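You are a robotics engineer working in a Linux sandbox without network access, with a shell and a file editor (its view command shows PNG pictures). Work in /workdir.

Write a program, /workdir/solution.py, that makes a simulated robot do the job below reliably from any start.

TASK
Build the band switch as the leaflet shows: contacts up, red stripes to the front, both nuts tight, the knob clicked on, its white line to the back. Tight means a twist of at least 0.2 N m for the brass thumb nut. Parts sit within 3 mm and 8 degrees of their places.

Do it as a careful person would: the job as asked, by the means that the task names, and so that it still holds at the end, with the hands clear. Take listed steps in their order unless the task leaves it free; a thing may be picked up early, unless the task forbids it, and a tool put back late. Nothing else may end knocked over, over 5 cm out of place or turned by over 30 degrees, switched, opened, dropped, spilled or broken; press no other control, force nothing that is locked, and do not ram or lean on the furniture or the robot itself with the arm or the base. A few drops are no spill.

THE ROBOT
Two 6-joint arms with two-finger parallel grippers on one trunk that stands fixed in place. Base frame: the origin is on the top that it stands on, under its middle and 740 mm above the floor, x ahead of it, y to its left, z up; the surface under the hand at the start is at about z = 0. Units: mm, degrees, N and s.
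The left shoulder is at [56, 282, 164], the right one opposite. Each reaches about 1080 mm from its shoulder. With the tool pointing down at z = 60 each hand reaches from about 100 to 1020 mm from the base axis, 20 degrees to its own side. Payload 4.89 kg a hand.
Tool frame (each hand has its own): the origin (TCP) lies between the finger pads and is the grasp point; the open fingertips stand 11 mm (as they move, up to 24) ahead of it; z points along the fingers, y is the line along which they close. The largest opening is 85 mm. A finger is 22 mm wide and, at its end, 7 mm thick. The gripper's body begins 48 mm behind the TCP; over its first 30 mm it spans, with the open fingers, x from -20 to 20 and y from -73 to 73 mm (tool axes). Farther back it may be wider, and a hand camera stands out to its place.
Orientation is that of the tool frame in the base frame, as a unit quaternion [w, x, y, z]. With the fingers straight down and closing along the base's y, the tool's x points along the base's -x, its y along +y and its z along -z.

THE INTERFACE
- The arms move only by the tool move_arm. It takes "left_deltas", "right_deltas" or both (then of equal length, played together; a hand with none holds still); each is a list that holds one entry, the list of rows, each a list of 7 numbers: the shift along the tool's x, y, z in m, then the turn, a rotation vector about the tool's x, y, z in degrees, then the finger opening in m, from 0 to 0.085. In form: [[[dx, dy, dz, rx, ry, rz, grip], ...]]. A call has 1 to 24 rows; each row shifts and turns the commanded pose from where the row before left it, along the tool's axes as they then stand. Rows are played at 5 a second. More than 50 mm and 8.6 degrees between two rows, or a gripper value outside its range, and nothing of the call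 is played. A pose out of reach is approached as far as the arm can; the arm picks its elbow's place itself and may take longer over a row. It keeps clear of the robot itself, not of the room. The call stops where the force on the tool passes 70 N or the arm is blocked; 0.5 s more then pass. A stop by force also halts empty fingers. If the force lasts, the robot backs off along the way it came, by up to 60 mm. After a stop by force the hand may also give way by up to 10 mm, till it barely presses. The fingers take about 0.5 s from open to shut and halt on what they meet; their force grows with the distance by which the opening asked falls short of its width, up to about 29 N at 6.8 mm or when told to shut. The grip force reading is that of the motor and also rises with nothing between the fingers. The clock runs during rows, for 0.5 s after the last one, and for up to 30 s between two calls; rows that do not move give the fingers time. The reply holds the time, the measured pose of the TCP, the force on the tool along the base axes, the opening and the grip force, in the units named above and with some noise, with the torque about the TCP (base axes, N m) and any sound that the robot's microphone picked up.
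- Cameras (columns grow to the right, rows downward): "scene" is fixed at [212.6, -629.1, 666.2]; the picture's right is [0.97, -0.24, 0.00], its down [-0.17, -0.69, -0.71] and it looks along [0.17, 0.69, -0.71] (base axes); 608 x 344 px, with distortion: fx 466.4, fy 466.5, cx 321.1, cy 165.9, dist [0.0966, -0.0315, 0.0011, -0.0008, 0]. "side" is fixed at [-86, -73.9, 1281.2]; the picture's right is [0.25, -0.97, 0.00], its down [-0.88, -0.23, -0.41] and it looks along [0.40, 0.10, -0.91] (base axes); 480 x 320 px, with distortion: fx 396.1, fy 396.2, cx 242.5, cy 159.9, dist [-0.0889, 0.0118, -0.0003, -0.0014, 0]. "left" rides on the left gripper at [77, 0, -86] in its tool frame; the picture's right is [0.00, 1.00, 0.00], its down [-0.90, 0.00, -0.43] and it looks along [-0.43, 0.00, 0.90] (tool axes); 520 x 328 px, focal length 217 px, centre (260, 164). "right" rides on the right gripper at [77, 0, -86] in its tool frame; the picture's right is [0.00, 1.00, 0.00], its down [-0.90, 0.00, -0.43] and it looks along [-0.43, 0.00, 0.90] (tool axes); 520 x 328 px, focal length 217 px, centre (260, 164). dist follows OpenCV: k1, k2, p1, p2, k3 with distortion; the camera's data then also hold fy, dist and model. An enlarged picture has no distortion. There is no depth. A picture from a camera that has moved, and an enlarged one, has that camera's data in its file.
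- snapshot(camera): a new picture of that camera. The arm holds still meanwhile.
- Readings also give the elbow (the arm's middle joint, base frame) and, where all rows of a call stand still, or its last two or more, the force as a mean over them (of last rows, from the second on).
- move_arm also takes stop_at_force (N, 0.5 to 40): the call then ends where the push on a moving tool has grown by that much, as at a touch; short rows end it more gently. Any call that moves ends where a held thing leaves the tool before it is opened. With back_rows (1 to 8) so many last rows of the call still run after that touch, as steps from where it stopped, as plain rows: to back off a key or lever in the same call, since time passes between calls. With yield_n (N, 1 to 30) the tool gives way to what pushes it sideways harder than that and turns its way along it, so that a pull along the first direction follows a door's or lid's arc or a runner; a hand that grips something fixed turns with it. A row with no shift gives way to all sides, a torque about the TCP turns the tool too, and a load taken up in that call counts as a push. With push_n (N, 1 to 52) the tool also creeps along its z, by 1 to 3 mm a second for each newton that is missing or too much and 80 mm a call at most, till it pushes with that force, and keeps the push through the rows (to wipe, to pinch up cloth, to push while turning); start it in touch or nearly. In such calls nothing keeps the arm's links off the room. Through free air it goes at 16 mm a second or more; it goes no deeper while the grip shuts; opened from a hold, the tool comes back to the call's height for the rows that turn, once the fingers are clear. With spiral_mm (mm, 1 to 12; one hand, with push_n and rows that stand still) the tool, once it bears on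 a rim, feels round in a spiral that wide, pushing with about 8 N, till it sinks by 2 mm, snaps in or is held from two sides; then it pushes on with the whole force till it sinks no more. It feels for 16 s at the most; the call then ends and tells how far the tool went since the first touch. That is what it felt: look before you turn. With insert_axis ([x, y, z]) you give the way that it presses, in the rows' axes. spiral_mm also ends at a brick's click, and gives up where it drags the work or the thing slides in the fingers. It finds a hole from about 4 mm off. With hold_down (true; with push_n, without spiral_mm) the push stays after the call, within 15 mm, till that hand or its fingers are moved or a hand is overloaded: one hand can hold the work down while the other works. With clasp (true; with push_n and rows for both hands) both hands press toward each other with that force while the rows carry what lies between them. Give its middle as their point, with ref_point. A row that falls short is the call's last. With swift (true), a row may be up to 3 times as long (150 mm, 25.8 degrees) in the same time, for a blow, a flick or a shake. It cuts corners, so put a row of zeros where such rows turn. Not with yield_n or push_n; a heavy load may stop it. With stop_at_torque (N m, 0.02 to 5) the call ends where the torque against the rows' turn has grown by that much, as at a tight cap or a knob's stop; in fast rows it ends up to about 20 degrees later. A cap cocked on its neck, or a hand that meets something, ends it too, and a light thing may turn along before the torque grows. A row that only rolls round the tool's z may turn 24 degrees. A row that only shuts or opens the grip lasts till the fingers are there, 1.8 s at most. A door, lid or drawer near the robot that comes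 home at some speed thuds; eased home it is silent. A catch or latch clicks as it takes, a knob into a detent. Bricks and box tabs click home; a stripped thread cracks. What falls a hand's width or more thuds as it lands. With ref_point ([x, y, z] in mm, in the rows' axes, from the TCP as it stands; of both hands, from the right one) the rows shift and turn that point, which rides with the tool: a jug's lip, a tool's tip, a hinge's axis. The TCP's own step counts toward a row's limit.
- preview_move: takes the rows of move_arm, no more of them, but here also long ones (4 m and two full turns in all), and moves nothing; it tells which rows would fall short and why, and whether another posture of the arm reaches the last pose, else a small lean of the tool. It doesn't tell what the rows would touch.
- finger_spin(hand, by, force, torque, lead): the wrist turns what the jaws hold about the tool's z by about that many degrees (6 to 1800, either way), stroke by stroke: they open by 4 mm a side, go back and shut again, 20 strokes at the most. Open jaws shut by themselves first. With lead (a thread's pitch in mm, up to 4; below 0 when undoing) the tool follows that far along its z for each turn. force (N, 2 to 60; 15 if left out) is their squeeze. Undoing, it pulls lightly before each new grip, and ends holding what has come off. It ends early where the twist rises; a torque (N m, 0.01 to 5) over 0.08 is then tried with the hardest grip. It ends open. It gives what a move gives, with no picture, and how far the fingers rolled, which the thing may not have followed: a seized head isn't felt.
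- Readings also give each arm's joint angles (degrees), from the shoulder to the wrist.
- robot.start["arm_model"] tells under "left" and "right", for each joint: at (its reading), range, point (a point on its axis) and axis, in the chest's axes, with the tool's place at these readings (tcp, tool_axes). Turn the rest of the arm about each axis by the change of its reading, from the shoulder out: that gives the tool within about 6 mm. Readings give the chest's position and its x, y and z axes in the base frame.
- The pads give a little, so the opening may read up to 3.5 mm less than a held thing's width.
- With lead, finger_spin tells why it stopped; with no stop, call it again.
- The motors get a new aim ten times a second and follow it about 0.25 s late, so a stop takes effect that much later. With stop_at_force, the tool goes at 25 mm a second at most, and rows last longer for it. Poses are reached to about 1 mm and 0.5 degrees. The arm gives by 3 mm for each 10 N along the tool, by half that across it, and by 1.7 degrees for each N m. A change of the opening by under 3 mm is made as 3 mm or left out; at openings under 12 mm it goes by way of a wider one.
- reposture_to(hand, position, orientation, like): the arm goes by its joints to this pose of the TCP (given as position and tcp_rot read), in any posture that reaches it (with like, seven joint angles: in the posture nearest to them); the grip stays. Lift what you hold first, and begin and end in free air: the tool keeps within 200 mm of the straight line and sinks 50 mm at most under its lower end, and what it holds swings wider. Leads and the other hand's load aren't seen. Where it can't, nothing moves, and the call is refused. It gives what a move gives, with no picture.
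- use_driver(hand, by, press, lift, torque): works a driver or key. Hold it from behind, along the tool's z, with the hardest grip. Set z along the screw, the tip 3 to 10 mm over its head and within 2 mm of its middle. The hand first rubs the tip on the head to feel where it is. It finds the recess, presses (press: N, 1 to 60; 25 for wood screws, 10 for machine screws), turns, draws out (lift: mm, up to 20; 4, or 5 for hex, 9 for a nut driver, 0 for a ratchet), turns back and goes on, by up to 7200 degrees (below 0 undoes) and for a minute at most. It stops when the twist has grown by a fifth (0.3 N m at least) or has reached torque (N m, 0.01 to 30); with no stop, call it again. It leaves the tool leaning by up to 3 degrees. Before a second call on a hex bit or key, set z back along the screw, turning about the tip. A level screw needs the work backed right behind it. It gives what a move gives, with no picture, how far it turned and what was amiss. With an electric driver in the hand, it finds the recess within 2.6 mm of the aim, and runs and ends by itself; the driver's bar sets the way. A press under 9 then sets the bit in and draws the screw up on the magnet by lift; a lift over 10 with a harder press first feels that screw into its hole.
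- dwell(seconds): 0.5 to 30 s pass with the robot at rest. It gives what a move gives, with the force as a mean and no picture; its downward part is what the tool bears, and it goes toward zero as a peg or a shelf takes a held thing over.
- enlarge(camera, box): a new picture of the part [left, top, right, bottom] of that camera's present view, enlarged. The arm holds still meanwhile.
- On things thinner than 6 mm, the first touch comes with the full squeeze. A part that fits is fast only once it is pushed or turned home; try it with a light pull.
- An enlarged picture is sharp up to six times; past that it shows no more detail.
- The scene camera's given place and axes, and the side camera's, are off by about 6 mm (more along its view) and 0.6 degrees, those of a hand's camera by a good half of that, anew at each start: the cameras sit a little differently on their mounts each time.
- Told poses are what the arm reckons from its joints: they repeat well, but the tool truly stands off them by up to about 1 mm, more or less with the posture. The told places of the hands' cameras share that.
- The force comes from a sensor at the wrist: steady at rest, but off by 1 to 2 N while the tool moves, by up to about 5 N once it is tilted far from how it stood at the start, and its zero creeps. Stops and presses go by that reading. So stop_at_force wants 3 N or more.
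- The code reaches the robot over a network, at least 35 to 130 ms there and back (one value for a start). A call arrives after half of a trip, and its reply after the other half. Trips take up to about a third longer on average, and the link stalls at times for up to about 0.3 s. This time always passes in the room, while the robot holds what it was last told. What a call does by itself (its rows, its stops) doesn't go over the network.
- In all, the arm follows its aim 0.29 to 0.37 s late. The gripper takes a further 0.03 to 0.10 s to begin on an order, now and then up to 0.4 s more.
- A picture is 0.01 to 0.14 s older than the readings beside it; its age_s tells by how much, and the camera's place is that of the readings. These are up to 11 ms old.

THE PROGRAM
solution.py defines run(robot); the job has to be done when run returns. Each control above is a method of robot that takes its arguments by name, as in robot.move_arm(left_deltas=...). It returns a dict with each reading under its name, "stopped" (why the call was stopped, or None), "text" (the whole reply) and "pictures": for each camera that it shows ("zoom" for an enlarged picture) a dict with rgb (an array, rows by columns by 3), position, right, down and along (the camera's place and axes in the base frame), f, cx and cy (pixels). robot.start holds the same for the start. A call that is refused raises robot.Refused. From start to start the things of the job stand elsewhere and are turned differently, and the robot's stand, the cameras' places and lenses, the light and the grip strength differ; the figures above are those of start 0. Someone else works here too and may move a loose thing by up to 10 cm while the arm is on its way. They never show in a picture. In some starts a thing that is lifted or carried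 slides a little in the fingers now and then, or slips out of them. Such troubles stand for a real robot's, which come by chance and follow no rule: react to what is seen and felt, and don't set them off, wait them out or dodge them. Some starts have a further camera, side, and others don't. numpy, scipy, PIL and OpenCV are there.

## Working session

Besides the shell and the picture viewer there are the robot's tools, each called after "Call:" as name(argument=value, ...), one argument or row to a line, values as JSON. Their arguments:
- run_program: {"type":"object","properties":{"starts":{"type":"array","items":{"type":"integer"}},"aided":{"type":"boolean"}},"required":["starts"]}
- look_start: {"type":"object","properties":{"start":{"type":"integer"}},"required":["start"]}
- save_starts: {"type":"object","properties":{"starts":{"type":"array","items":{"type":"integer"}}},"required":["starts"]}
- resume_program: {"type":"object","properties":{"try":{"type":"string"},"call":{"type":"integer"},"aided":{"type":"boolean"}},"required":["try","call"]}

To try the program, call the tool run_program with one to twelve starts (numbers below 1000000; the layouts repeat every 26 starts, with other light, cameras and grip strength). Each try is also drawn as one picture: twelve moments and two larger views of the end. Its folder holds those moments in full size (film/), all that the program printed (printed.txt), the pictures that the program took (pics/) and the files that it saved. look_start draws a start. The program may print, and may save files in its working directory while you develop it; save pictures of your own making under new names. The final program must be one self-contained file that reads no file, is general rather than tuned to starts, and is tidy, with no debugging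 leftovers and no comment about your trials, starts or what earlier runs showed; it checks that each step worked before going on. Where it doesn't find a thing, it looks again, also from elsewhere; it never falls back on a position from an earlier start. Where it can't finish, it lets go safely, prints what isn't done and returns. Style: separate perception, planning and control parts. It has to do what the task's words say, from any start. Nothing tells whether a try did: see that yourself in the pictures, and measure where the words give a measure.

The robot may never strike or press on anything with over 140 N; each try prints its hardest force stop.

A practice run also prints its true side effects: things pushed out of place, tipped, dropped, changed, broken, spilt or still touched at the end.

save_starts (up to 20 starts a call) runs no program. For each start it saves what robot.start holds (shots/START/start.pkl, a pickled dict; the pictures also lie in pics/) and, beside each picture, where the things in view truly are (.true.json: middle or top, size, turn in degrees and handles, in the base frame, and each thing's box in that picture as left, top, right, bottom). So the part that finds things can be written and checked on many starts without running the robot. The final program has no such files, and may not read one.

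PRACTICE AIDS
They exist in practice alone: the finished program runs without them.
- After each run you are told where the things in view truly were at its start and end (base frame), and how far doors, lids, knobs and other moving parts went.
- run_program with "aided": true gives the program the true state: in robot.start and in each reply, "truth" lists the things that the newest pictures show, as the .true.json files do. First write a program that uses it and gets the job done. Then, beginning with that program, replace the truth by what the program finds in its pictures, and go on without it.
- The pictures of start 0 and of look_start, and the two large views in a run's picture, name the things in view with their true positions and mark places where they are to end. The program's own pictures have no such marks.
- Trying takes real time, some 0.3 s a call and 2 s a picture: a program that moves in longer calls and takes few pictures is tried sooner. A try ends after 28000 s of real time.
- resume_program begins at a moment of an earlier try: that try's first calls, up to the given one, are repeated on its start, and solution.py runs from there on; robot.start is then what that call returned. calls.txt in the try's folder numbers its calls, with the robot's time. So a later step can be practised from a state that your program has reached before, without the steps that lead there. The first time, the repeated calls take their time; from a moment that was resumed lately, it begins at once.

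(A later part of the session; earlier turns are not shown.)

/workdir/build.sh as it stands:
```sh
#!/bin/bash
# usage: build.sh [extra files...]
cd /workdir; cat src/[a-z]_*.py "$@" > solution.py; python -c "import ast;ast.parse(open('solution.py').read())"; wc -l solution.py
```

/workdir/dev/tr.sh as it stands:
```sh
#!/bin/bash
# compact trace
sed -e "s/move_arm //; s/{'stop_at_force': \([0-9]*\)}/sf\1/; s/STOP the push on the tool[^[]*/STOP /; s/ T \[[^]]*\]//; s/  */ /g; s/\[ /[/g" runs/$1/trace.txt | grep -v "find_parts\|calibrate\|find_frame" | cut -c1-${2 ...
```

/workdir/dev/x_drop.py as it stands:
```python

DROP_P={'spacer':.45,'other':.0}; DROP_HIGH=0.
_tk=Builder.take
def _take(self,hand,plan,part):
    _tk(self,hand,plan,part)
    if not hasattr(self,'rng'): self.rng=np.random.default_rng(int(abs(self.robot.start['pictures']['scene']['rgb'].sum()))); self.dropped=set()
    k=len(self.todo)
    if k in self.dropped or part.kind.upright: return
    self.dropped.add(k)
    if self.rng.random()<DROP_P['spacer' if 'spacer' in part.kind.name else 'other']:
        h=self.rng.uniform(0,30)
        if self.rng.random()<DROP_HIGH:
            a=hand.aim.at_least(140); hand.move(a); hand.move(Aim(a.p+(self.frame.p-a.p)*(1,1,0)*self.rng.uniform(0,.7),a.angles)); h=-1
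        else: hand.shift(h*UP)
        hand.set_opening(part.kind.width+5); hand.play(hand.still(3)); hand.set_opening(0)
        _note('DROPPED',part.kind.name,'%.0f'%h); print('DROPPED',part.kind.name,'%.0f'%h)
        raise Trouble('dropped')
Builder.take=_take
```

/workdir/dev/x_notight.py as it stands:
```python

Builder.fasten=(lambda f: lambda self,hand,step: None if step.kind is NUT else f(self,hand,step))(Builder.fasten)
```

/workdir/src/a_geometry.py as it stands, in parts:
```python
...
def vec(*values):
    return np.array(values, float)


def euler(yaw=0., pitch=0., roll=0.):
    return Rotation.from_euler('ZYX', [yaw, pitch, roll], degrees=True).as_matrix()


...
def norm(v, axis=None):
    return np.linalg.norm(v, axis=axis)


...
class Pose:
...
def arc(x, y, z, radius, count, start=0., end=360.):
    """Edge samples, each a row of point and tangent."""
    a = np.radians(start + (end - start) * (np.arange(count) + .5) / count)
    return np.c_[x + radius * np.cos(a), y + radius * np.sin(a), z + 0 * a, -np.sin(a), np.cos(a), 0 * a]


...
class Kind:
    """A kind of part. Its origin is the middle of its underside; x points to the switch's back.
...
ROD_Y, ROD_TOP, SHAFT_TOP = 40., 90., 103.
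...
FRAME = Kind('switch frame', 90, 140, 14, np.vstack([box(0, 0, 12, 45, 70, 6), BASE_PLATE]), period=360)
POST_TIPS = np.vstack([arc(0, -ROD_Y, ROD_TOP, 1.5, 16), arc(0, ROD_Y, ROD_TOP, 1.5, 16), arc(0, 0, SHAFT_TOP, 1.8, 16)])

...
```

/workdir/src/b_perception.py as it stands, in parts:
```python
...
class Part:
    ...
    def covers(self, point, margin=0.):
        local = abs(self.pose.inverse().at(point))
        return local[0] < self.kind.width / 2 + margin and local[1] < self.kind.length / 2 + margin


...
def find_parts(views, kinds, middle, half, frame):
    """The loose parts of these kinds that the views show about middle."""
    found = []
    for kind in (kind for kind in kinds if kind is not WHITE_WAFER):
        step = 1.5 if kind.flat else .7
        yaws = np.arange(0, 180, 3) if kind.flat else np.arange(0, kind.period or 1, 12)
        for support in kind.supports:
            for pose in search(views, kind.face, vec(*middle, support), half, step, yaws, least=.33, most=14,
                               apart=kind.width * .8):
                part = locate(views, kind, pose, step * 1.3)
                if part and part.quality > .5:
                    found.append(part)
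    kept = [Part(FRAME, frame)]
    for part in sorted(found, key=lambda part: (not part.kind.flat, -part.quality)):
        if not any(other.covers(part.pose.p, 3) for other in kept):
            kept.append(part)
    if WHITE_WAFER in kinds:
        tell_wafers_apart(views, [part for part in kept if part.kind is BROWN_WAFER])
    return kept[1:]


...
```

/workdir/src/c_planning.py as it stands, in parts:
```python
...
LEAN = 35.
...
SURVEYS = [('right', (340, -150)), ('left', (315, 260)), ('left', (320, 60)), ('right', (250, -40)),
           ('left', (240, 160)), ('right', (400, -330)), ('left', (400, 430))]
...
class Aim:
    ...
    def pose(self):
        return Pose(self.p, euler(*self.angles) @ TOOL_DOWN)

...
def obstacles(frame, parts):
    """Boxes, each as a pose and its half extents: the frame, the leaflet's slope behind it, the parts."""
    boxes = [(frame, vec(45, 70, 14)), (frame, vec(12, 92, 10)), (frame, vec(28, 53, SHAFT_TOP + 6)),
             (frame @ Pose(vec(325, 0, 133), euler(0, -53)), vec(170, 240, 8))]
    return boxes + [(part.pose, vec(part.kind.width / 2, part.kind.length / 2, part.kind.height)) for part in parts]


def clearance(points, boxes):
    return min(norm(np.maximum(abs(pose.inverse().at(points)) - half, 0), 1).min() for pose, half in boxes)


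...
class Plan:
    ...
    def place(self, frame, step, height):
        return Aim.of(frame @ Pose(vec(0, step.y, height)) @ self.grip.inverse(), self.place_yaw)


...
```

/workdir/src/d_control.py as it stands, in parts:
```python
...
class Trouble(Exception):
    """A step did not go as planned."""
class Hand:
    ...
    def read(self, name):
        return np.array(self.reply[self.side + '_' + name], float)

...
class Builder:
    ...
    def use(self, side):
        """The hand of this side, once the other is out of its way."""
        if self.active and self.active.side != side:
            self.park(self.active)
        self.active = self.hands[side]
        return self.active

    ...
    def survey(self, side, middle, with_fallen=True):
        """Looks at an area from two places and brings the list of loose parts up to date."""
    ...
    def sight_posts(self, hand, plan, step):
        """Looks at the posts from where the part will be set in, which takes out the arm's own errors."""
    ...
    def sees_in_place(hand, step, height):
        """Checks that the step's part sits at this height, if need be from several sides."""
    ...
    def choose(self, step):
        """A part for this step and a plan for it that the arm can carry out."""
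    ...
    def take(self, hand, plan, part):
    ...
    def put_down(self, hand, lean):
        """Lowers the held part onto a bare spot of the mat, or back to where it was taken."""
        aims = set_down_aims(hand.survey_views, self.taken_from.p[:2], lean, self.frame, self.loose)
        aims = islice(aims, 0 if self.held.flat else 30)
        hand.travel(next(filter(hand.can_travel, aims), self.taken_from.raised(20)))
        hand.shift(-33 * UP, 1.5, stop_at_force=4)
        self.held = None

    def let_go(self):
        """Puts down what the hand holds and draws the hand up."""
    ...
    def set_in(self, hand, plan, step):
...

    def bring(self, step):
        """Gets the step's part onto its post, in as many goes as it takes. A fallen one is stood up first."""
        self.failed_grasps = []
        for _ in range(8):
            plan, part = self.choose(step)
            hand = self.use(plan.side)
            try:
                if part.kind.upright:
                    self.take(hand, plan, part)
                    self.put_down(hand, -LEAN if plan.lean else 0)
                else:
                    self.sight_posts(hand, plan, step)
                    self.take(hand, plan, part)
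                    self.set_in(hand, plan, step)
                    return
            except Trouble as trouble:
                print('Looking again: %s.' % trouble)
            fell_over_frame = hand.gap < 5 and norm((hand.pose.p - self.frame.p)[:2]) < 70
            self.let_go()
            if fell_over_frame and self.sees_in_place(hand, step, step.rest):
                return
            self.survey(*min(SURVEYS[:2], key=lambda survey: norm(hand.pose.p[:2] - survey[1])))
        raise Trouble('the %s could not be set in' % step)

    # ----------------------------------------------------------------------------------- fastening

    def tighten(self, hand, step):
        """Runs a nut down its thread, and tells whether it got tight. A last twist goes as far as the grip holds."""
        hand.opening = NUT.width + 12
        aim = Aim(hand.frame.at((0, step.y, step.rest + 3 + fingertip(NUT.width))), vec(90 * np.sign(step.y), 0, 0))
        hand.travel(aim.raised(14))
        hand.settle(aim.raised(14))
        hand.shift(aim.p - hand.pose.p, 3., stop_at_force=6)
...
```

View /workdir/runs/027_start133/film.png

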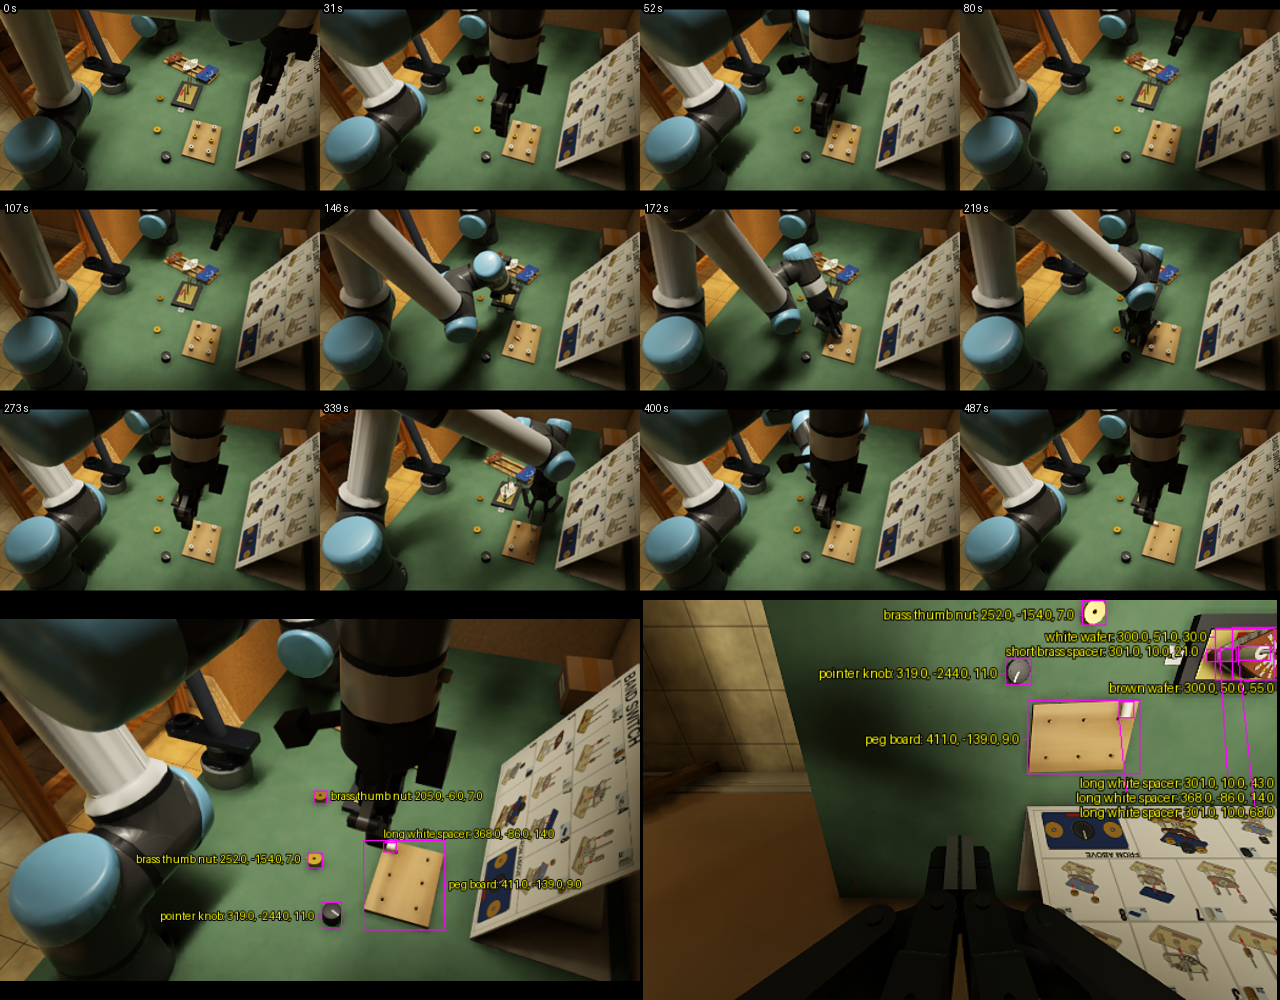

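```bash
cd /workdir; grep find_parts runs/027_start133/trace.txt | tail -1 | sed 's/>, /\n/g' | sed 's/  */ /g'; for r in 027_start13{0..7}; do echo == $r;  grep -E "DROPPED|choose.*(fallen|spacer.* 0\. *\] yaw)|close.*(fallen|None)|TROUBLE" runs/$r/trace.txt| sed 's/  */ /g' | cut -c1-170; done
```

```text
[306 479] find_parts (v50, v51) (<thumb nut [205.38 -6.33 0. ] yaw 0.0 tilt 0.0 q0.88
<fallen long white spacer [367.44 -86.45 8. ] yaw 92.5 tilt 0.0 q0.82
<fallen long white spacer [367.05 -73.4 0. ] yaw 91.8 tilt 0.0 q0.78
<knob [ 318.69 -244.81 0. ] yaw -23.1 tilt 0.0 q0.69
<thumb nut [ 252.42 -154.21 0. ] yaw 0.0 tilt 0.0 q0.65
<fallen long white spacer [295.93 -31.56 0. ] yaw -0.0 tilt 0.0 q0.52>)
== 027_start130
[149 209] DROPPED long white spacer 5
== 027_start131
[79 96] DROPPED short brass spacer 5
[201 296] DROPPED long white spacer 17
[288 432] DROPPED long white spacer 17
== 027_start132
[80 95] DROPPED short brass spacer 11
== 027_start133
[80 101] DROPPED short brass spacer 10
[114 154] choose (<right take 163 place 90 cost 12.0 lean 35>, <fallen short brass spacer [ 395.13 -144.79 8. ] yaw 73.3 tilt 0.0 q0.75>)
[117 164] close v21 <fallen short brass spacer [ 395.63 -144.6 8. ] yaw 70.6 tilt 0.0 q1.00> [0.5 0.19 0. ]
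[142 199] choose (<right take 90 place 90 cost 0.4 lean 35>, <short brass spacer [ 320.28 -182.2 0. ] yaw 0.0 tilt 0.0 q0.78>)
[293 470] DROPPED long white spacer 22
[306 479] TROUBLE in choose the long white spacer is out of reach
[306 479] TROUBLE in do the long white spacer is out of reach
== 027_start134
[173 259] DROPPED long white spacer 29
[241 366] DROPPED long white spacer 4
[276 410] choose (<right take 109 place 90 cost 11.7 lean 35>, <fallen long white spacer [ 371.44 -146.72 8. ] yaw 18.9 tilt 0.0 q0.59>)
[279 418] close v50 <fallen long white spacer [ 371.15 -146.07 8. ] yaw 18.7 tilt 0.0 q1.00> [-0.3 0.65 0. ]
[301 443] choose (<right take 60 place 90 cost 0.5 lean 35>, <long white spacer [359.76 -79.34 0. ] yaw 0.0 tilt 0.0 q0.90>)
== 027_start135
[149 225] DROPPED long white spacer 1
[168 245] choose (<right take -90 place -90 cost 0.8 lean 35>, <long white spacer [440.81 -79.27 0. ] yaw 0.0 tilt 0.0 q0.87>)
[272 429] DROPPED long white spacer 1
[290 446] choose (<right take 90 place 90 cost 0.4 lean 35>, <long white spacer [ 320.85 -239.44 0. ] yaw 0.0 tilt 0.0 q0.81>)
== 027_start136
[101 128] DROPPED short brass spacer 24
[168 236] DROPPED long white spacer 17
[217 309] DROPPED long white spacer 16
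[307 424] DROPPED long white spacer 13
[340 463] choose (<right take 132 place 90 cost 10.4 lean 45>, <fallen long white spacer [ 428.23 -193.2 8. ] yaw 42.2 tilt 0.0 q0.71>)
[343 471] close v57 <fallen long white spacer [ 428.01 -193.58 8. ] yaw 43.2 tilt 0.0 q0.72> [-0.21 -0.38 0. ]
[367 498] choose (<right take 90 place 90 cost 0.3 lean 35>, <long white spacer [ 420.58 -255.23 0. ] yaw 0.0 tilt 0.0 q0.85>)
== 027_start137
[239 365] DROPPED long white spacer 13
[253 373] choose (<right take 82 place 90 cost 12.2 lean 45>, <fallen long white spacer [ 367.62 -126.38 8. ] yaw 172.3 tilt 0.0 q0.61>)
[255 383] close v45 <fallen long white spacer [ 367.19 -125.66 8. ] yaw 170.6 tilt 0.0 q0.95> [-0.43 0.72 0. ]
[279 410] choose (<right take 90 place 90 cost 0.2 lean 35>, <long white spacer [401.47 -35.84 0. ] yaw 0.0 tilt 0.0 q0.91>)
```

```bash
cd /workdir; python - <<'E'
p='src/a_geometry.py'; s=open(p).read()
s=s.replace("POST_TIPS = np.vstack([arc(0, -ROD_Y, ROD_TOP, 1.5, 16), arc(0, ROD_Y, ROD_TOP, 1.5, 16), arc(0, 0, SHAFT_TOP, 1.8, 16)])",
"""CLAMPS = Kind('clamps at the ends of the frame', 24, 184, 10, None)
POST_TIPS = np.vstack([arc(0, y, ROD_TOP, 1.5, 16) for y in (-ROD_Y, ROD_Y)] + [arc(0, 0, SHAFT_TOP, 1.8, 16)])""")
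open(p,'w').write(s)
p='src/b_perception.py'; s=open(p).read()
s=s.replace("kept = [Part(FRAME, frame)]","kept = [Part(FRAME, frame), Part(CLAMPS, frame)]")
s=s.replace("if not any(other.covers(part.pose.p, 3) for other in kept):","if not any(other.covers(part.pose.p, .45 * min(part.kind.width, 20)) for other in kept):")
s=s.replace("    return kept[1:]","    return kept[2:]")
open(p,'w').write(s)
p='src/c_planning.py'; s=open(p).read()
a=s.index("    boxes = [(frame, vec(45, 70, 14))"); b=s.index("def clearance")
s=s[:a]+'''    boxes = [(frame, vec(28, 53, SHAFT_TOP + 6)), (frame @ Pose(vec(325, 0, 133), euler(0, -53)), vec(170, 240, 8))]
    return boxes + [(part.pose, vec(part.kind.width / 2, part.kind.length / 2, part.kind.height))
                    for part in (Part(FRAME, frame), Part(CLAMPS, frame), *parts)]


'''+s[b:]
s=s.replace('"""Boxes, each as a pose and its half extents: the frame, the leaflet\'s slope behind it, the parts."""','"""Boxes, each as a pose and its half extents: the stack, the leaflet\'s slope behind it, the frame, the parts."""')
open(p,'w').write(s)
E
sed -i "s/^DROP_P=.*/DROP_P={'spacer':.0,'other':.5}; DROP_HIGH=0./" dev/x_drop.py; ./build.sh dev/dbg.py dev/x_notight.py dev/x_drop.py
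```

```text
1293 solution.py
```

Call:
run_program(
  starts=[138,139,140,141,142,143,144,145],
  aided=true,
)

```text
start 138: the program ran to its end; ended at 570 s after 389 calls; force stops 0; side effects: none; picture: runs/028_start138/film.png
truly, at the start (base frame, mm): white wafer middle [322.0, 261.0, 21.0], turned -79.0 degrees; brown wafer middle [235.0, 244.0, 21.0], turned -79.0 degrees; blue dial plate middle [408.0, 278.0, 20.0], turned -79.0 degrees; long white spacer middle [435.0, -61.0, 18.0], turned -88.0 degrees; short brass spacer middle [437.0, -111.0, 15.0], turned -88.0 degrees; long white spacer middle [439.0, -161.0, 18.0], turned -88.0 degrees; long white spacer middle [380.0, -63.0, 18.0], turned -88.0 degrees; short brass spacer middle [382.0, -113.0, 15.0], turned -88.0 degrees; long white spacer middle [384.0, -163.0, 18.0], turned -88.0 degrees; brass thumb nut middle [184.0, 2.0, 7.0], turned -101.0 degrees; brass thumb nut middle [316.0, -163.0, 7.0], turned -85.0 degrees; pointer knob middle [251.0, -241.0, 11.0], turned -80.0 degrees; leaflet middle [625.0, 67.0, 133.0], turned -90.0 degrees; peg board middle [410.0, -112.0, 9.0], turned -88.0 degrees; wafer rest middle [322.0, 261.0, 9.0], turned -79.0 degrees; switch part carton middle [670.0, 520.0, 35.0], turned -85.0 degrees
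truly, at the end (base frame, mm): white wafer middle [300.0, 49.0, 30.0], turned -90.0 degrees; brown wafer middle [299.0, 50.0, 55.0], turned -90.0 degrees; blue dial plate middle [300.0, 50.0, 79.0], turned -90.0 degrees; long white spacer middle [300.0, 89.0, 43.0], turned -88.0 degrees; short brass spacer middle [299.0, 10.0, 21.0], turned -89.0 degrees; long white spacer middle [300.0, 10.0, 43.0], turned -67.0 degrees; long white spacer middle [300.0, 89.0, 68.0], turned -69.0 degrees; short brass spacer middle [300.0, 89.0, 21.0], turned -68.0 degrees; long white spacer middle [300.0, 10.0, 68.0], turned -88.0 degrees; brass thumb nut middle [300.0, 10.0, 92.0], turned -114.0 degrees; brass thumb nut middle [300.0, 90.0, 92.0], turned -79.0 degrees; pointer knob middle [300.0, 50.0, 98.0], turned -90.0 degrees; peg board middle [410.0, -112.0, 9.0], turned -88.0 degrees
DROPPED thumb nut 29
Looking again: dropped.
DROPPED thumb nut 18
Looking again: dropped.
The band switch is built.

start 139: the program ran to its end; ended at 331 s after 225 calls; force stops 0; side effects: none; picture: runs/028_start139/film.png
truly, at the start (base frame, mm): white wafer middle [294.0, 283.0, 21.0], turned -69.0 degrees; brown wafer middle [212.0, 251.0, 21.0], turned -69.0 degrees; blue dial plate middle [377.0, 314.0, 20.0], turned -69.0 degrees; long white spacer middle [436.0, -91.0, 18.0], turned -93.0 degrees; short brass spacer middle [433.0, -141.0, 15.0], turned -93.0 degrees; long white spacer middle [430.0, -191.0, 18.0], turned -93.0 degrees; long white spacer middle [381.0, -88.0, 18.0], turned -93.0 degrees; short brass spacer middle [378.0, -138.0, 15.0], turned -93.0 degrees; long white spacer middle [375.0, -188.0, 18.0], turned -93.0 degrees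; brass thumb nut middle [250.0, -126.0, 7.0], turned -70.0 degrees; brass thumb nut middle [257.0, -61.0, 7.0], turned -92.0 degrees; pointer knob middle [186.0, -115.0, 11.0], turned -73.0 degrees; leaflet middle [627.0, 2.0, 133.0], turned -92.0 degrees; peg board middle [406.0, -140.0, 9.0], turned -93.0 degrees; switch part carton middle [670.0, 520.0, 35.0], turned -85.0 degrees; wafer rest middle [294.0, 283.0, 9.0], turned -69.0 degrees
truly, at the end (base frame, mm): white wafer middle [300.0, 50.0, 31.0], turned -90.0 degrees; brown wafer middle [234.0, 261.0, 21.0], turned -69.0 degrees; blue dial plate middle [377.0, 314.0, 20.0], turned -69.0 degrees; long white spacer middle [300.0, 9.0, 43.0], turned -93.0 degrees; short brass spacer middle [300.0, 89.0, 21.0], turned -94.0 degrees; long white spacer middle [430.0, -191.0, 18.0], turned -94.0 degrees; long white spacer middle [381.0, -88.0, 18.0], turned -93.0 degrees; short brass spacer middle [300.0, 9.0, 21.0], turned -94.0 degrees; long white spacer middle [301.0, 89.0, 43.0], turned -94.0 degrees; brass thumb nut middle [250.0, -126.0, 7.0], turned -70.0 degrees; brass thumb nut middle [257.0, -61.0, 7.0], turned -92.0 degrees; pointer knob middle [186.0, -115.0, 11.0], turned -73.0 degrees; peg board middle [406.0, -140.0, 9.0], turned -93.0 degrees
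DROPPED white wafer 3
Looking again: dropped.
DROPPED brown wafer 0
Looking again: dropped.
Stopped: the left hand did not arrive (stopped in row 3 (left hand): the held thing left the tool; the commanded pose is now the measured one). Not done: brown wafer, long white spacer on the right rod, long white spacer on the left rod, dial plate, thumb nut on the right rod, thumb nut on the left rod, knob.

start 140: the program ran to its end; ended at 659 s after 480 calls; force stops 0; side effects: none; picture: runs/028_start140/film.png
truly, at the start (base frame, mm): white wafer middle [248.0, 211.0, 21.0], turned -68.0 degrees; brown wafer middle [166.0, 178.0, 21.0], turned -68.0 degrees; blue dial plate middle [330.0, 243.0, 20.0], turned -68.0 degrees; long white spacer middle [436.0, -100.0, 18.0], turned -74.0 degrees; short brass spacer middle [450.0, -148.0, 15.0], turned -74.0 degrees; long white spacer middle [464.0, -196.0, 18.0], turned -74.0 degrees; long white spacer middle [383.0, -115.0, 18.0], turned -74.0 degrees; short brass spacer middle [397.0, -163.0, 15.0], turned -74.0 degrees; long white spacer middle [411.0, -211.0, 18.0], turned -74.0 degrees; brass thumb nut middle [249.0, -108.0, 7.0], turned -127.0 degrees; brass thumb nut middle [281.0, -189.0, 7.0], turned -67.0 degrees; pointer knob middle [281.0, -249.0, 11.0], turned -75.0 degrees; peg board middle [423.0, -156.0, 9.0], turned -74.0 degrees; leaflet middle [634.0, 0.0, 133.0], turned -90.0 degrees; switch part carton middle [670.0, 470.0, 35.0], turned -85.0 degrees; wafer rest middle [248.0, 211.0, 9.0], turned -68.0 degrees
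truly, at the end (base frame, mm): white wafer middle [300.0, 0.0, 30.0], turned -90.0 degrees; brown wafer middle [300.0, 1.0, 55.0], turned -91.0 degrees; blue dial plate middle [299.0, 0.0, 79.0], turned -90.0 degrees; long white spacer middle [300.0, 40.0, 43.0], turned -72.0 degrees; short brass spacer middle [300.0, 40.0, 21.0], turned -69.0 degrees; long white spacer middle [300.0, -39.0, 43.0], turned -68.0 degrees; long white spacer middle [300.0, -39.0, 68.0], turned -65.0 degrees; short brass spacer middle [300.0, -39.0, 21.0], turned -73.0 degrees; long white spacer middle [300.0, 40.0, 68.0], turned -64.0 degrees; brass thumb nut middle [300.0, 40.0, 92.0], turned 158.0 degrees; brass thumb nut middle [300.0, -40.0, 92.0], turned -79.0 degrees; pointer knob middle [300.0, 0.0, 98.0], turned -91.0 degrees; peg board middle [424.0, -156.0, 9.0], turned -74.0 degrees
DROPPED white wafer 4
Looking again: dropped.
DROPPED brown wafer 5
Looking again: dropped.
DROPPED dial plate 10
Looking again: dropped.
DROPPED thumb nut 26
Looking again: dropped.
DROPPED knob 14
Looking again: dropped.
The band switch is built.

start 141: the program ran to its end; ended at 602 s after 435 calls; force stops 0; side effects: none; picture: runs/028_start141/film.png
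truly, at the start (base frame, mm): white wafer middle [260.0, 268.0, 21.0], turned -69.0 degrees; brown wafer middle [177.0, 236.0, 21.0], turned -69.0 degrees; blue dial plate middle [342.0, 299.0, 20.0], turned -69.0 degrees; long white spacer middle [479.0, -148.0, 18.0], turned -121.0 degrees; short brass spacer middle [453.0, -191.0, 15.0], turned -121.0 degrees; long white spacer middle [427.0, -233.0, 18.0], turned -121.0 degrees; long white spacer middle [432.0, -119.0, 18.0], turned -121.0 degrees; short brass spacer middle [406.0, -162.0, 15.0], turned -121.0 degrees; long white spacer middle [380.0, -205.0, 18.0], turned -121.0 degrees; brass thumb nut middle [389.0, -16.0, 7.0], turned -55.0 degrees; brass thumb nut middle [279.0, -117.0, 7.0], turned -101.0 degrees; pointer knob middle [306.0, -248.0, 11.0], turned -109.0 degrees; switch part carton middle [670.0, 520.0, 35.0], turned -85.0 degrees; leaflet middle [634.0, 50.0, 133.0], turned -90.0 degrees; peg board middle [430.0, -176.0, 9.0], turned -121.0 degrees
truly, at the end (base frame, mm): white wafer middle [300.0, 50.0, 30.0], turned -90.0 degrees; brown wafer middle [299.0, 51.0, 55.0], turned -90.0 degrees; blue dial plate middle [300.0, 50.0, 79.0], turned -90.0 degrees; long white spacer middle [300.0, 11.0, 68.0], turned -119.0 degrees; short brass spacer middle [300.0, 11.0, 21.0], turned -109.0 degrees; long white spacer middle [299.0, 11.0, 43.0], turned -119.0 degrees; brass thumb nut middle [300.0, 10.0, 92.0], turned -68.0 degrees; brass thumb nut middle [300.0, 90.0, 92.0], turned -148.0 degrees; pointer knob middle [300.0, 50.0, 98.0], turned -90.0 degrees; peg board middle [430.0, -176.0, 9.0], turned -121.0 degrees
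DROPPED white wafer 10
Looking again: dropped.
Looking again: the thumb nut is no longer where it was.
DROPPED thumb nut 9
Looking again: dropped.
DROPPED knob 22
Looking again: dropped.
The band switch is built.

start 142: the program ran to its end; ended at 566 s after 362 calls; force stops 0; side effects: none; picture: runs/028_start142/film.png
truly, at the start (base frame, mm): white wafer middle [252.0, 244.0, 21.0], turned -108.0 degrees; brown wafer middle [169.0, 272.0, 21.0], turned -108.0 degrees; blue dial plate middle [336.0, 217.0, 20.0], turned -108.0 degrees; long white spacer middle [424.0, -145.0, 18.0], turned -62.0 degrees; short brass spacer middle [447.0, -189.0, 15.0], turned -62.0 degrees; long white spacer middle [471.0, -233.0, 18.0], turned -62.0 degrees; long white spacer middle [375.0, -171.0, 18.0], turned -62.0 degrees; short brass spacer middle [399.0, -215.0, 15.0], turned -62.0 degrees; long white spacer middle [423.0, -259.0, 18.0], turned -62.0 degrees; brass thumb nut middle [192.0, -96.0, 7.0], turned -85.0 degrees; brass thumb nut middle [301.0, -101.0, 7.0], turned -77.0 degrees; pointer knob middle [304.0, -231.0, 11.0], turned -126.0 degrees; leaflet middle [629.0, 116.0, 133.0], turned -91.0 degrees; peg board middle [423.0, -202.0, 9.0], turned -62.0 degrees; switch frame middle [300.0, 50.0, 55.0], turned -90.0 degrees; wafer rest middle [252.0, 244.0, 9.0], turned -108.0 degrees
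truly, at the end (base frame, mm): white wafer middle [299.0, 50.0, 30.0], turned -90.0 degrees; brown wafer middle [300.0, 51.0, 55.0], turned -90.0 degrees; blue dial plate middle [300.0, 50.0, 79.0], turned -90.0 degrees; long white spacer middle [300.0, 90.0, 43.0], turned -65.0 degrees; short brass spacer middle [300.0, 11.0, 21.0], turned -73.0 degrees; long white spacer middle [300.0, 11.0, 43.0], turned -63.0 degrees; long white spacer middle [300.0, 90.0, 68.0], turned -65.0 degrees; short brass spacer middle [300.0, 91.0, 21.0], turned -74.0 degrees; long white spacer middle [300.0, 11.0, 68.0], turned -63.0 degrees; brass thumb nut middle [300.0, 91.0, 92.0], turned -85.0 degrees; brass thumb nut middle [300.0, 11.0, 92.0], turned -76.0 degrees; pointer knob middle [300.0, 51.0, 98.0], turned -90.0 degrees; peg board middle [423.0, -202.0, 9.0], turned -62.0 degrees; leaflet middle [629.0, 116.0, 133.0], turned -91.0 degrees
DROPPED brown wafer 16
Looking again: dropped.
The band switch is built.

start 143: the program ran to its end; ended at 673 s after 447 calls; force stops 0; side effects: none; picture: runs/028_start143/film.png
truly, at the start (base frame, mm): white wafer middle [350.0, 234.0, 21.0], turned -76.0 degrees; brown wafer middle [264.0, 213.0, 21.0], turned -76.0 degrees; blue dial plate middle [435.0, 255.0, 20.0], turned -76.0 degrees; long white spacer middle [480.0, -71.0, 18.0], turned -89.0 degrees; short brass spacer middle [481.0, -121.0, 15.0], turned -89.0 degrees; long white spacer middle [481.0, -171.0, 18.0], turned -89.0 degrees; long white spacer middle [425.0, -72.0, 18.0], turned -89.0 degrees; short brass spacer middle [426.0, -122.0, 15.0], turned -89.0 degrees; long white spacer middle [426.0, -172.0, 18.0], turned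 -89.0 degrees; brass thumb nut middle [183.0, -43.0, 7.0], turned -68.0 degrees; brass thumb nut middle [234.0, -122.0, 7.0], turned -86.0 degrees; pointer knob middle [205.0, -215.0, 11.0], turned -76.0 degrees; peg board middle [453.0, -122.0, 9.0], turned -89.0 degrees; leaflet middle [634.0, 50.0, 133.0], turned -90.0 degrees; switch part carton middle [670.0, 520.0, 35.0], turned -85.0 degrees; wafer rest middle [350.0, 234.0, 9.0], turned -76.0 degrees
truly, at the end (base frame, mm): white wafer middle [301.0, 50.0, 30.0], turned -90.0 degrees; brown wafer middle [300.0, 50.0, 55.0], turned -90.0 degrees; blue dial plate middle [301.0, 50.0, 79.0], turned -90.0 degrees; long white spacer middle [300.0, 90.0, 43.0], turned -89.0 degrees; long white spacer middle [301.0, 11.0, 43.0], turned -89.0 degrees; long white spacer middle [301.0, 11.0, 68.0], turned -89.0 degrees; short brass spacer middle [300.0, 11.0, 21.0], turned -91.0 degrees; brass thumb nut middle [301.0, 11.0, 92.0], turned -75.0 degrees; brass thumb nut middle [300.0, 91.0, 92.0], turned -110.0 degrees; pointer knob middle [300.0, 51.0, 98.0], turned -90.0 degrees; peg board middle [453.0, -122.0, 9.0], turned -90.0 degrees
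DROPPED brown wafer 2
Looking again: dropped.
DROPPED thumb nut 16
Looking again: dropped.
DROPPED thumb nut 11
Looking again: dropped.
The band switch is built.

start 144: the program ran to its end; ended at 602 s after 437 calls; force stops 0; side effects: none; picture: runs/028_start144/film.png
truly, at the start (base frame, mm): white wafer middle [267.0, 228.0, 21.0], turned -84.0 degrees; brown wafer middle [179.0, 219.0, 21.0], turned -84.0 degrees; blue dial plate middle [354.0, 237.0, 20.0], turned -84.0 degrees; long white spacer middle [448.0, -144.0, 18.0], turned -84.0 degrees; short brass spacer middle [453.0, -194.0, 15.0], turned -84.0 degrees; long white spacer middle [459.0, -244.0, 18.0], turned -84.0 degrees; long white spacer middle [393.0, -150.0, 18.0], turned -84.0 degrees; short brass spacer middle [399.0, -200.0, 15.0], turned -84.0 degrees; long white spacer middle [404.0, -250.0, 18.0], turned -84.0 degrees; brass thumb nut middle [192.0, -69.0, 7.0], turned -53.0 degrees; brass thumb nut middle [291.0, -135.0, 7.0], turned -121.0 degrees; pointer knob middle [265.0, -247.0, 11.0], turned -94.0 degrees; leaflet middle [627.0, 52.0, 133.0], turned -91.0 degrees; peg board middle [426.0, -197.0, 9.0], turned -84.0 degrees; switch part carton middle [670.0, 520.0, 35.0], turned -85.0 degrees; switch frame middle [300.0, 50.0, 55.0], turned -90.0 degrees
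truly, at the end (base frame, mm): white wafer middle [299.0, 50.0, 30.0], turned -89.0 degrees; brown wafer middle [300.0, 50.0, 55.0], turned -90.0 degrees; blue dial plate middle [299.0, 51.0, 79.0], turned -90.0 degrees; short brass spacer middle [300.0, 11.0, 21.0], turned -83.0 degrees; long white spacer middle [300.0, 11.0, 43.0], turned -82.0 degrees; long white spacer middle [300.0, 11.0, 68.0], turned -82.0 degrees; brass thumb nut middle [299.0, 11.0, 92.0], turned -83.0 degrees; brass thumb nut middle [299.0, 91.0, 92.0], turned -113.0 degrees; pointer knob middle [299.0, 51.0, 98.0], turned -91.0 degrees; peg board middle [426.0, -197.0, 9.0], turned -84.0 degrees
DROPPED brown wafer 10
Looking again: dropped.
DROPPED dial plate 9
Looking again: dropped.
DROPPED thumb nut 20
Looking again: dropped.
DROPPED knob 12
Looking again: dropped.
The band switch is built.

start 145: the program ran to its end; ended at 611 s after 419 calls; force stops 0; side effects: none; picture: runs/028_start145/film.png
truly, at the start (base frame, mm): white wafer middle [256.0, 299.0, 21.0], turned -102.0 degrees; brown wafer middle [170.0, 317.0, 21.0], turned -102.0 degrees; blue dial plate middle [342.0, 281.0, 20.0], turned -102.0 degrees; long white spacer middle [441.0, -112.0, 18.0], turned -84.0 degrees; short brass spacer middle [446.0, -162.0, 15.0], turned -84.0 degrees; long white spacer middle [452.0, -212.0, 18.0], turned -84.0 degrees; long white spacer middle [386.0, -118.0, 18.0], turned -84.0 degrees; short brass spacer middle [392.0, -168.0, 15.0], turned -84.0 degrees; long white spacer middle [397.0, -218.0, 18.0], turned -84.0 degrees; brass thumb nut middle [297.0, -89.0, 7.0], turned -61.0 degrees; brass thumb nut middle [393.0, -36.0, 7.0], turned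 -94.0 degrees; pointer knob middle [258.0, -193.0, 11.0], turned -101.0 degrees; leaflet middle [626.0, 42.0, 133.0], turned -89.0 degrees; peg board middle [419.0, -165.0, 9.0], turned -84.0 degrees; wafer rest middle [256.0, 299.0, 9.0], turned -102.0 degrees; switch frame middle [300.0, 50.0, 55.0], turned -90.0 degrees
truly, at the end (base frame, mm): white wafer middle [299.0, 51.0, 30.0], turned -90.0 degrees; brown wafer middle [300.0, 51.0, 55.0], turned -90.0 degrees; blue dial plate middle [299.0, 50.0, 79.0], turned -90.0 degrees; long white spacer middle [299.0, 90.0, 43.0], turned -84.0 degrees; short brass spacer middle [299.0, 90.0, 21.0], turned -84.0 degrees; long white spacer middle [299.0, 11.0, 43.0], turned -83.0 degrees; long white spacer middle [299.0, 11.0, 68.0], turned -82.0 degrees; short brass spacer middle [299.0, 11.0, 21.0], turned -82.0 degrees; brass thumb nut middle [299.0, 11.0, 92.0], turned -68.0 degrees; brass thumb nut middle [299.0, 91.0, 92.0], turned -113.0 degrees; pointer knob middle [299.0, 51.0, 98.0], turned -91.0 degrees; peg board middle [419.0, -165.0, 9.0], turned -84.0 degrees
DROPPED thumb nut 23
Looking again: dropped.
DROPPED thumb nut 3
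Looking again: dropped.
DROPPED knob 16
Looking again: dropped.
The band switch is built.
```

```bash
cd /workdir; dev/tr.sh 028_start139 220 | tail -22; for r in 028_start14{0,1}; do echo == $r;  grep -E "DROPPED|close.*(fallen|None)|TROUBLE" runs/$r/trace.txt| sed 's/  */ /g' | cut -c1-170; done
```

```text
[179 255] lower True
[183 258] sits v32 long white spacer on the right rod 33 True
[183 258] DO long white spacer on the left rod
[184 258] choose (<right take 90 place 90 cost 0.5 lean 35>, <long white spacer [376.08 -188.41 8. ] yaw 0.0 tilt 0.0 q0.76>)
[187 266] track v33 [-0.08 0.06 0. ] 0.11
[189 269] close v34 <long white spacer [375.73 -188.15 8. ] yaw 0.0 tilt 0.0 q0.97> [-0.34 0.26 0. ]
[191 273] right sf6 p [376.1, -178.6, 36.2] F [2.3, -0.9, -0.3] gap 30.0 0.1 
[195 278] held v35 long white spacer shift [-0.23 -0.81 -0. ] turn [-0. 0. 0.] q 0.85
[199 284] right sf6 p [301.3, 98.7, 104.6] F [2.0, -0.7, 0.9] gap 13.9 25.9 STOP stopped in row 11 (right hand): the force on the tool changed by as much as was asked; the commanded pose now lies on the row's line, as fa
[201 290] right sf9 p [301.1, 98.7, 103.2] F [2.1, -1.4, -0.4] gap 13.9 25.9 
[202 296] right sf6 p [301.2, 99.0, 60.4] F [1.1, -1.6, 5.0] gap 13.9 26.3 
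[202 296] lower True
[206 299] sits v36 long white spacer on the left rod 33 True
[206 299] DO brown wafer
[208 304] choose (<left take -69 place -90 cost 0.4 lean 35>, <brown wafer [212.29 250.68 18. ] yaw 21.1 tilt 0.0 q0.93>)
[210 309] track v37 [-0.18 -0.39 0. ] -0.28
[212 312] close v38 <brown wafer [212.57 252.14 18. ] yaw 21.2 tilt 0.0 q0.85> [0.29 1.46 0. ]
[216 317] left sf6 p [215.1, 246.0, 32.4] F [-0.9, -1.1, 0.3] gap 72.9 0.0 
[222 325] DROPPED brown wafer 0
[223 326] left {} p [215.1, 245.3, 121.8] F [-0.5, -0.8, 0.1] gap 0.0 21.9 STOP stopped in row 3 (left hand): the held thing left the tool; the commanded pose is now the measured one 
[223 326] TROUBLE in let_go the left hand did not arrive (stopped in row 3 (left hand): the held thing left the tool; the commanded pose is now the measured one)
[223 326] TROUBLE in do the left hand did not arrive (stopped in row 3 (left hand): the held thing left the tool; the commanded pose is now the measured one)
== 028_start140
[125 166] DROPPED white wafer 4
[222 318] DROPPED brown wafer 5
[319 461] DROPPED dial plate 10
[389 548] DROPPED thumb nut 26
[439 606] DROPPED knob 14
== 028_start141
[126 170] DROPPED white wafer 10
[296 440] close v54 None None
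[296 440] TROUBLE in take the thumb nut is no longer where it was
[324 469] DROPPED thumb nut 9
[393 548] DROPPED knob 22
```

```bash
cd /workdir; python - <<'E'
p='src/d_control.py'; s=open(p).read()
a=s.index("    def bring(self"); b=s.index("    # ----------------------------------------------------------------------------------- fastening")
s=s[:a]+'''    def recover(self, step):
        """Frees the hand and looks over its surroundings. True if the part fell onto its place."""
        hand = self.active
        fell_over_frame = hand.gap < 5 and norm((hand.pose.p - self.frame.p)[:2]) < 70
        self.let_go()
        if fell_over_frame and self.sees_in_place(hand, step, step.rest):
            return True
        self.survey(*min(SURVEYS[:2], key=lambda survey: norm(hand.pose.p[:2] - survey[1])))
        return False

    def bring(self, step):
        """Gets the step's part onto its post, in as many goes as it takes. A fallen one is stood up first."""
        self.failed_grasps = []
        for go in range(8):
            try:
                if go and self.recover(step):
                    return
                plan, part = self.choose(step)
                hand = self.use(plan.side)
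                if part.kind.upright:
                    self.take(hand, plan, part)
                    self.put_down(hand, -LEAN if plan.lean else 0)
                else:
                    self.sight_posts(hand, plan, step)
                    self.take(hand, plan, part)
                    self.set_in(hand, plan, step)
                    return
            except Trouble as trouble:
                print('Looking again: %s.' % trouble)
        raise Trouble('the %s could not be set in' % step)

'''+s[b:]
open(p,'w').write(s)
E
sed -i "s/^DROP_P=.*/DROP_P={'spacer':.15,'other':.2}; DROP_HIGH=1./" dev/x_drop.py; ./build.sh dev/dbg.py dev/x_notight.py
```

```text
1282 solution.py
```

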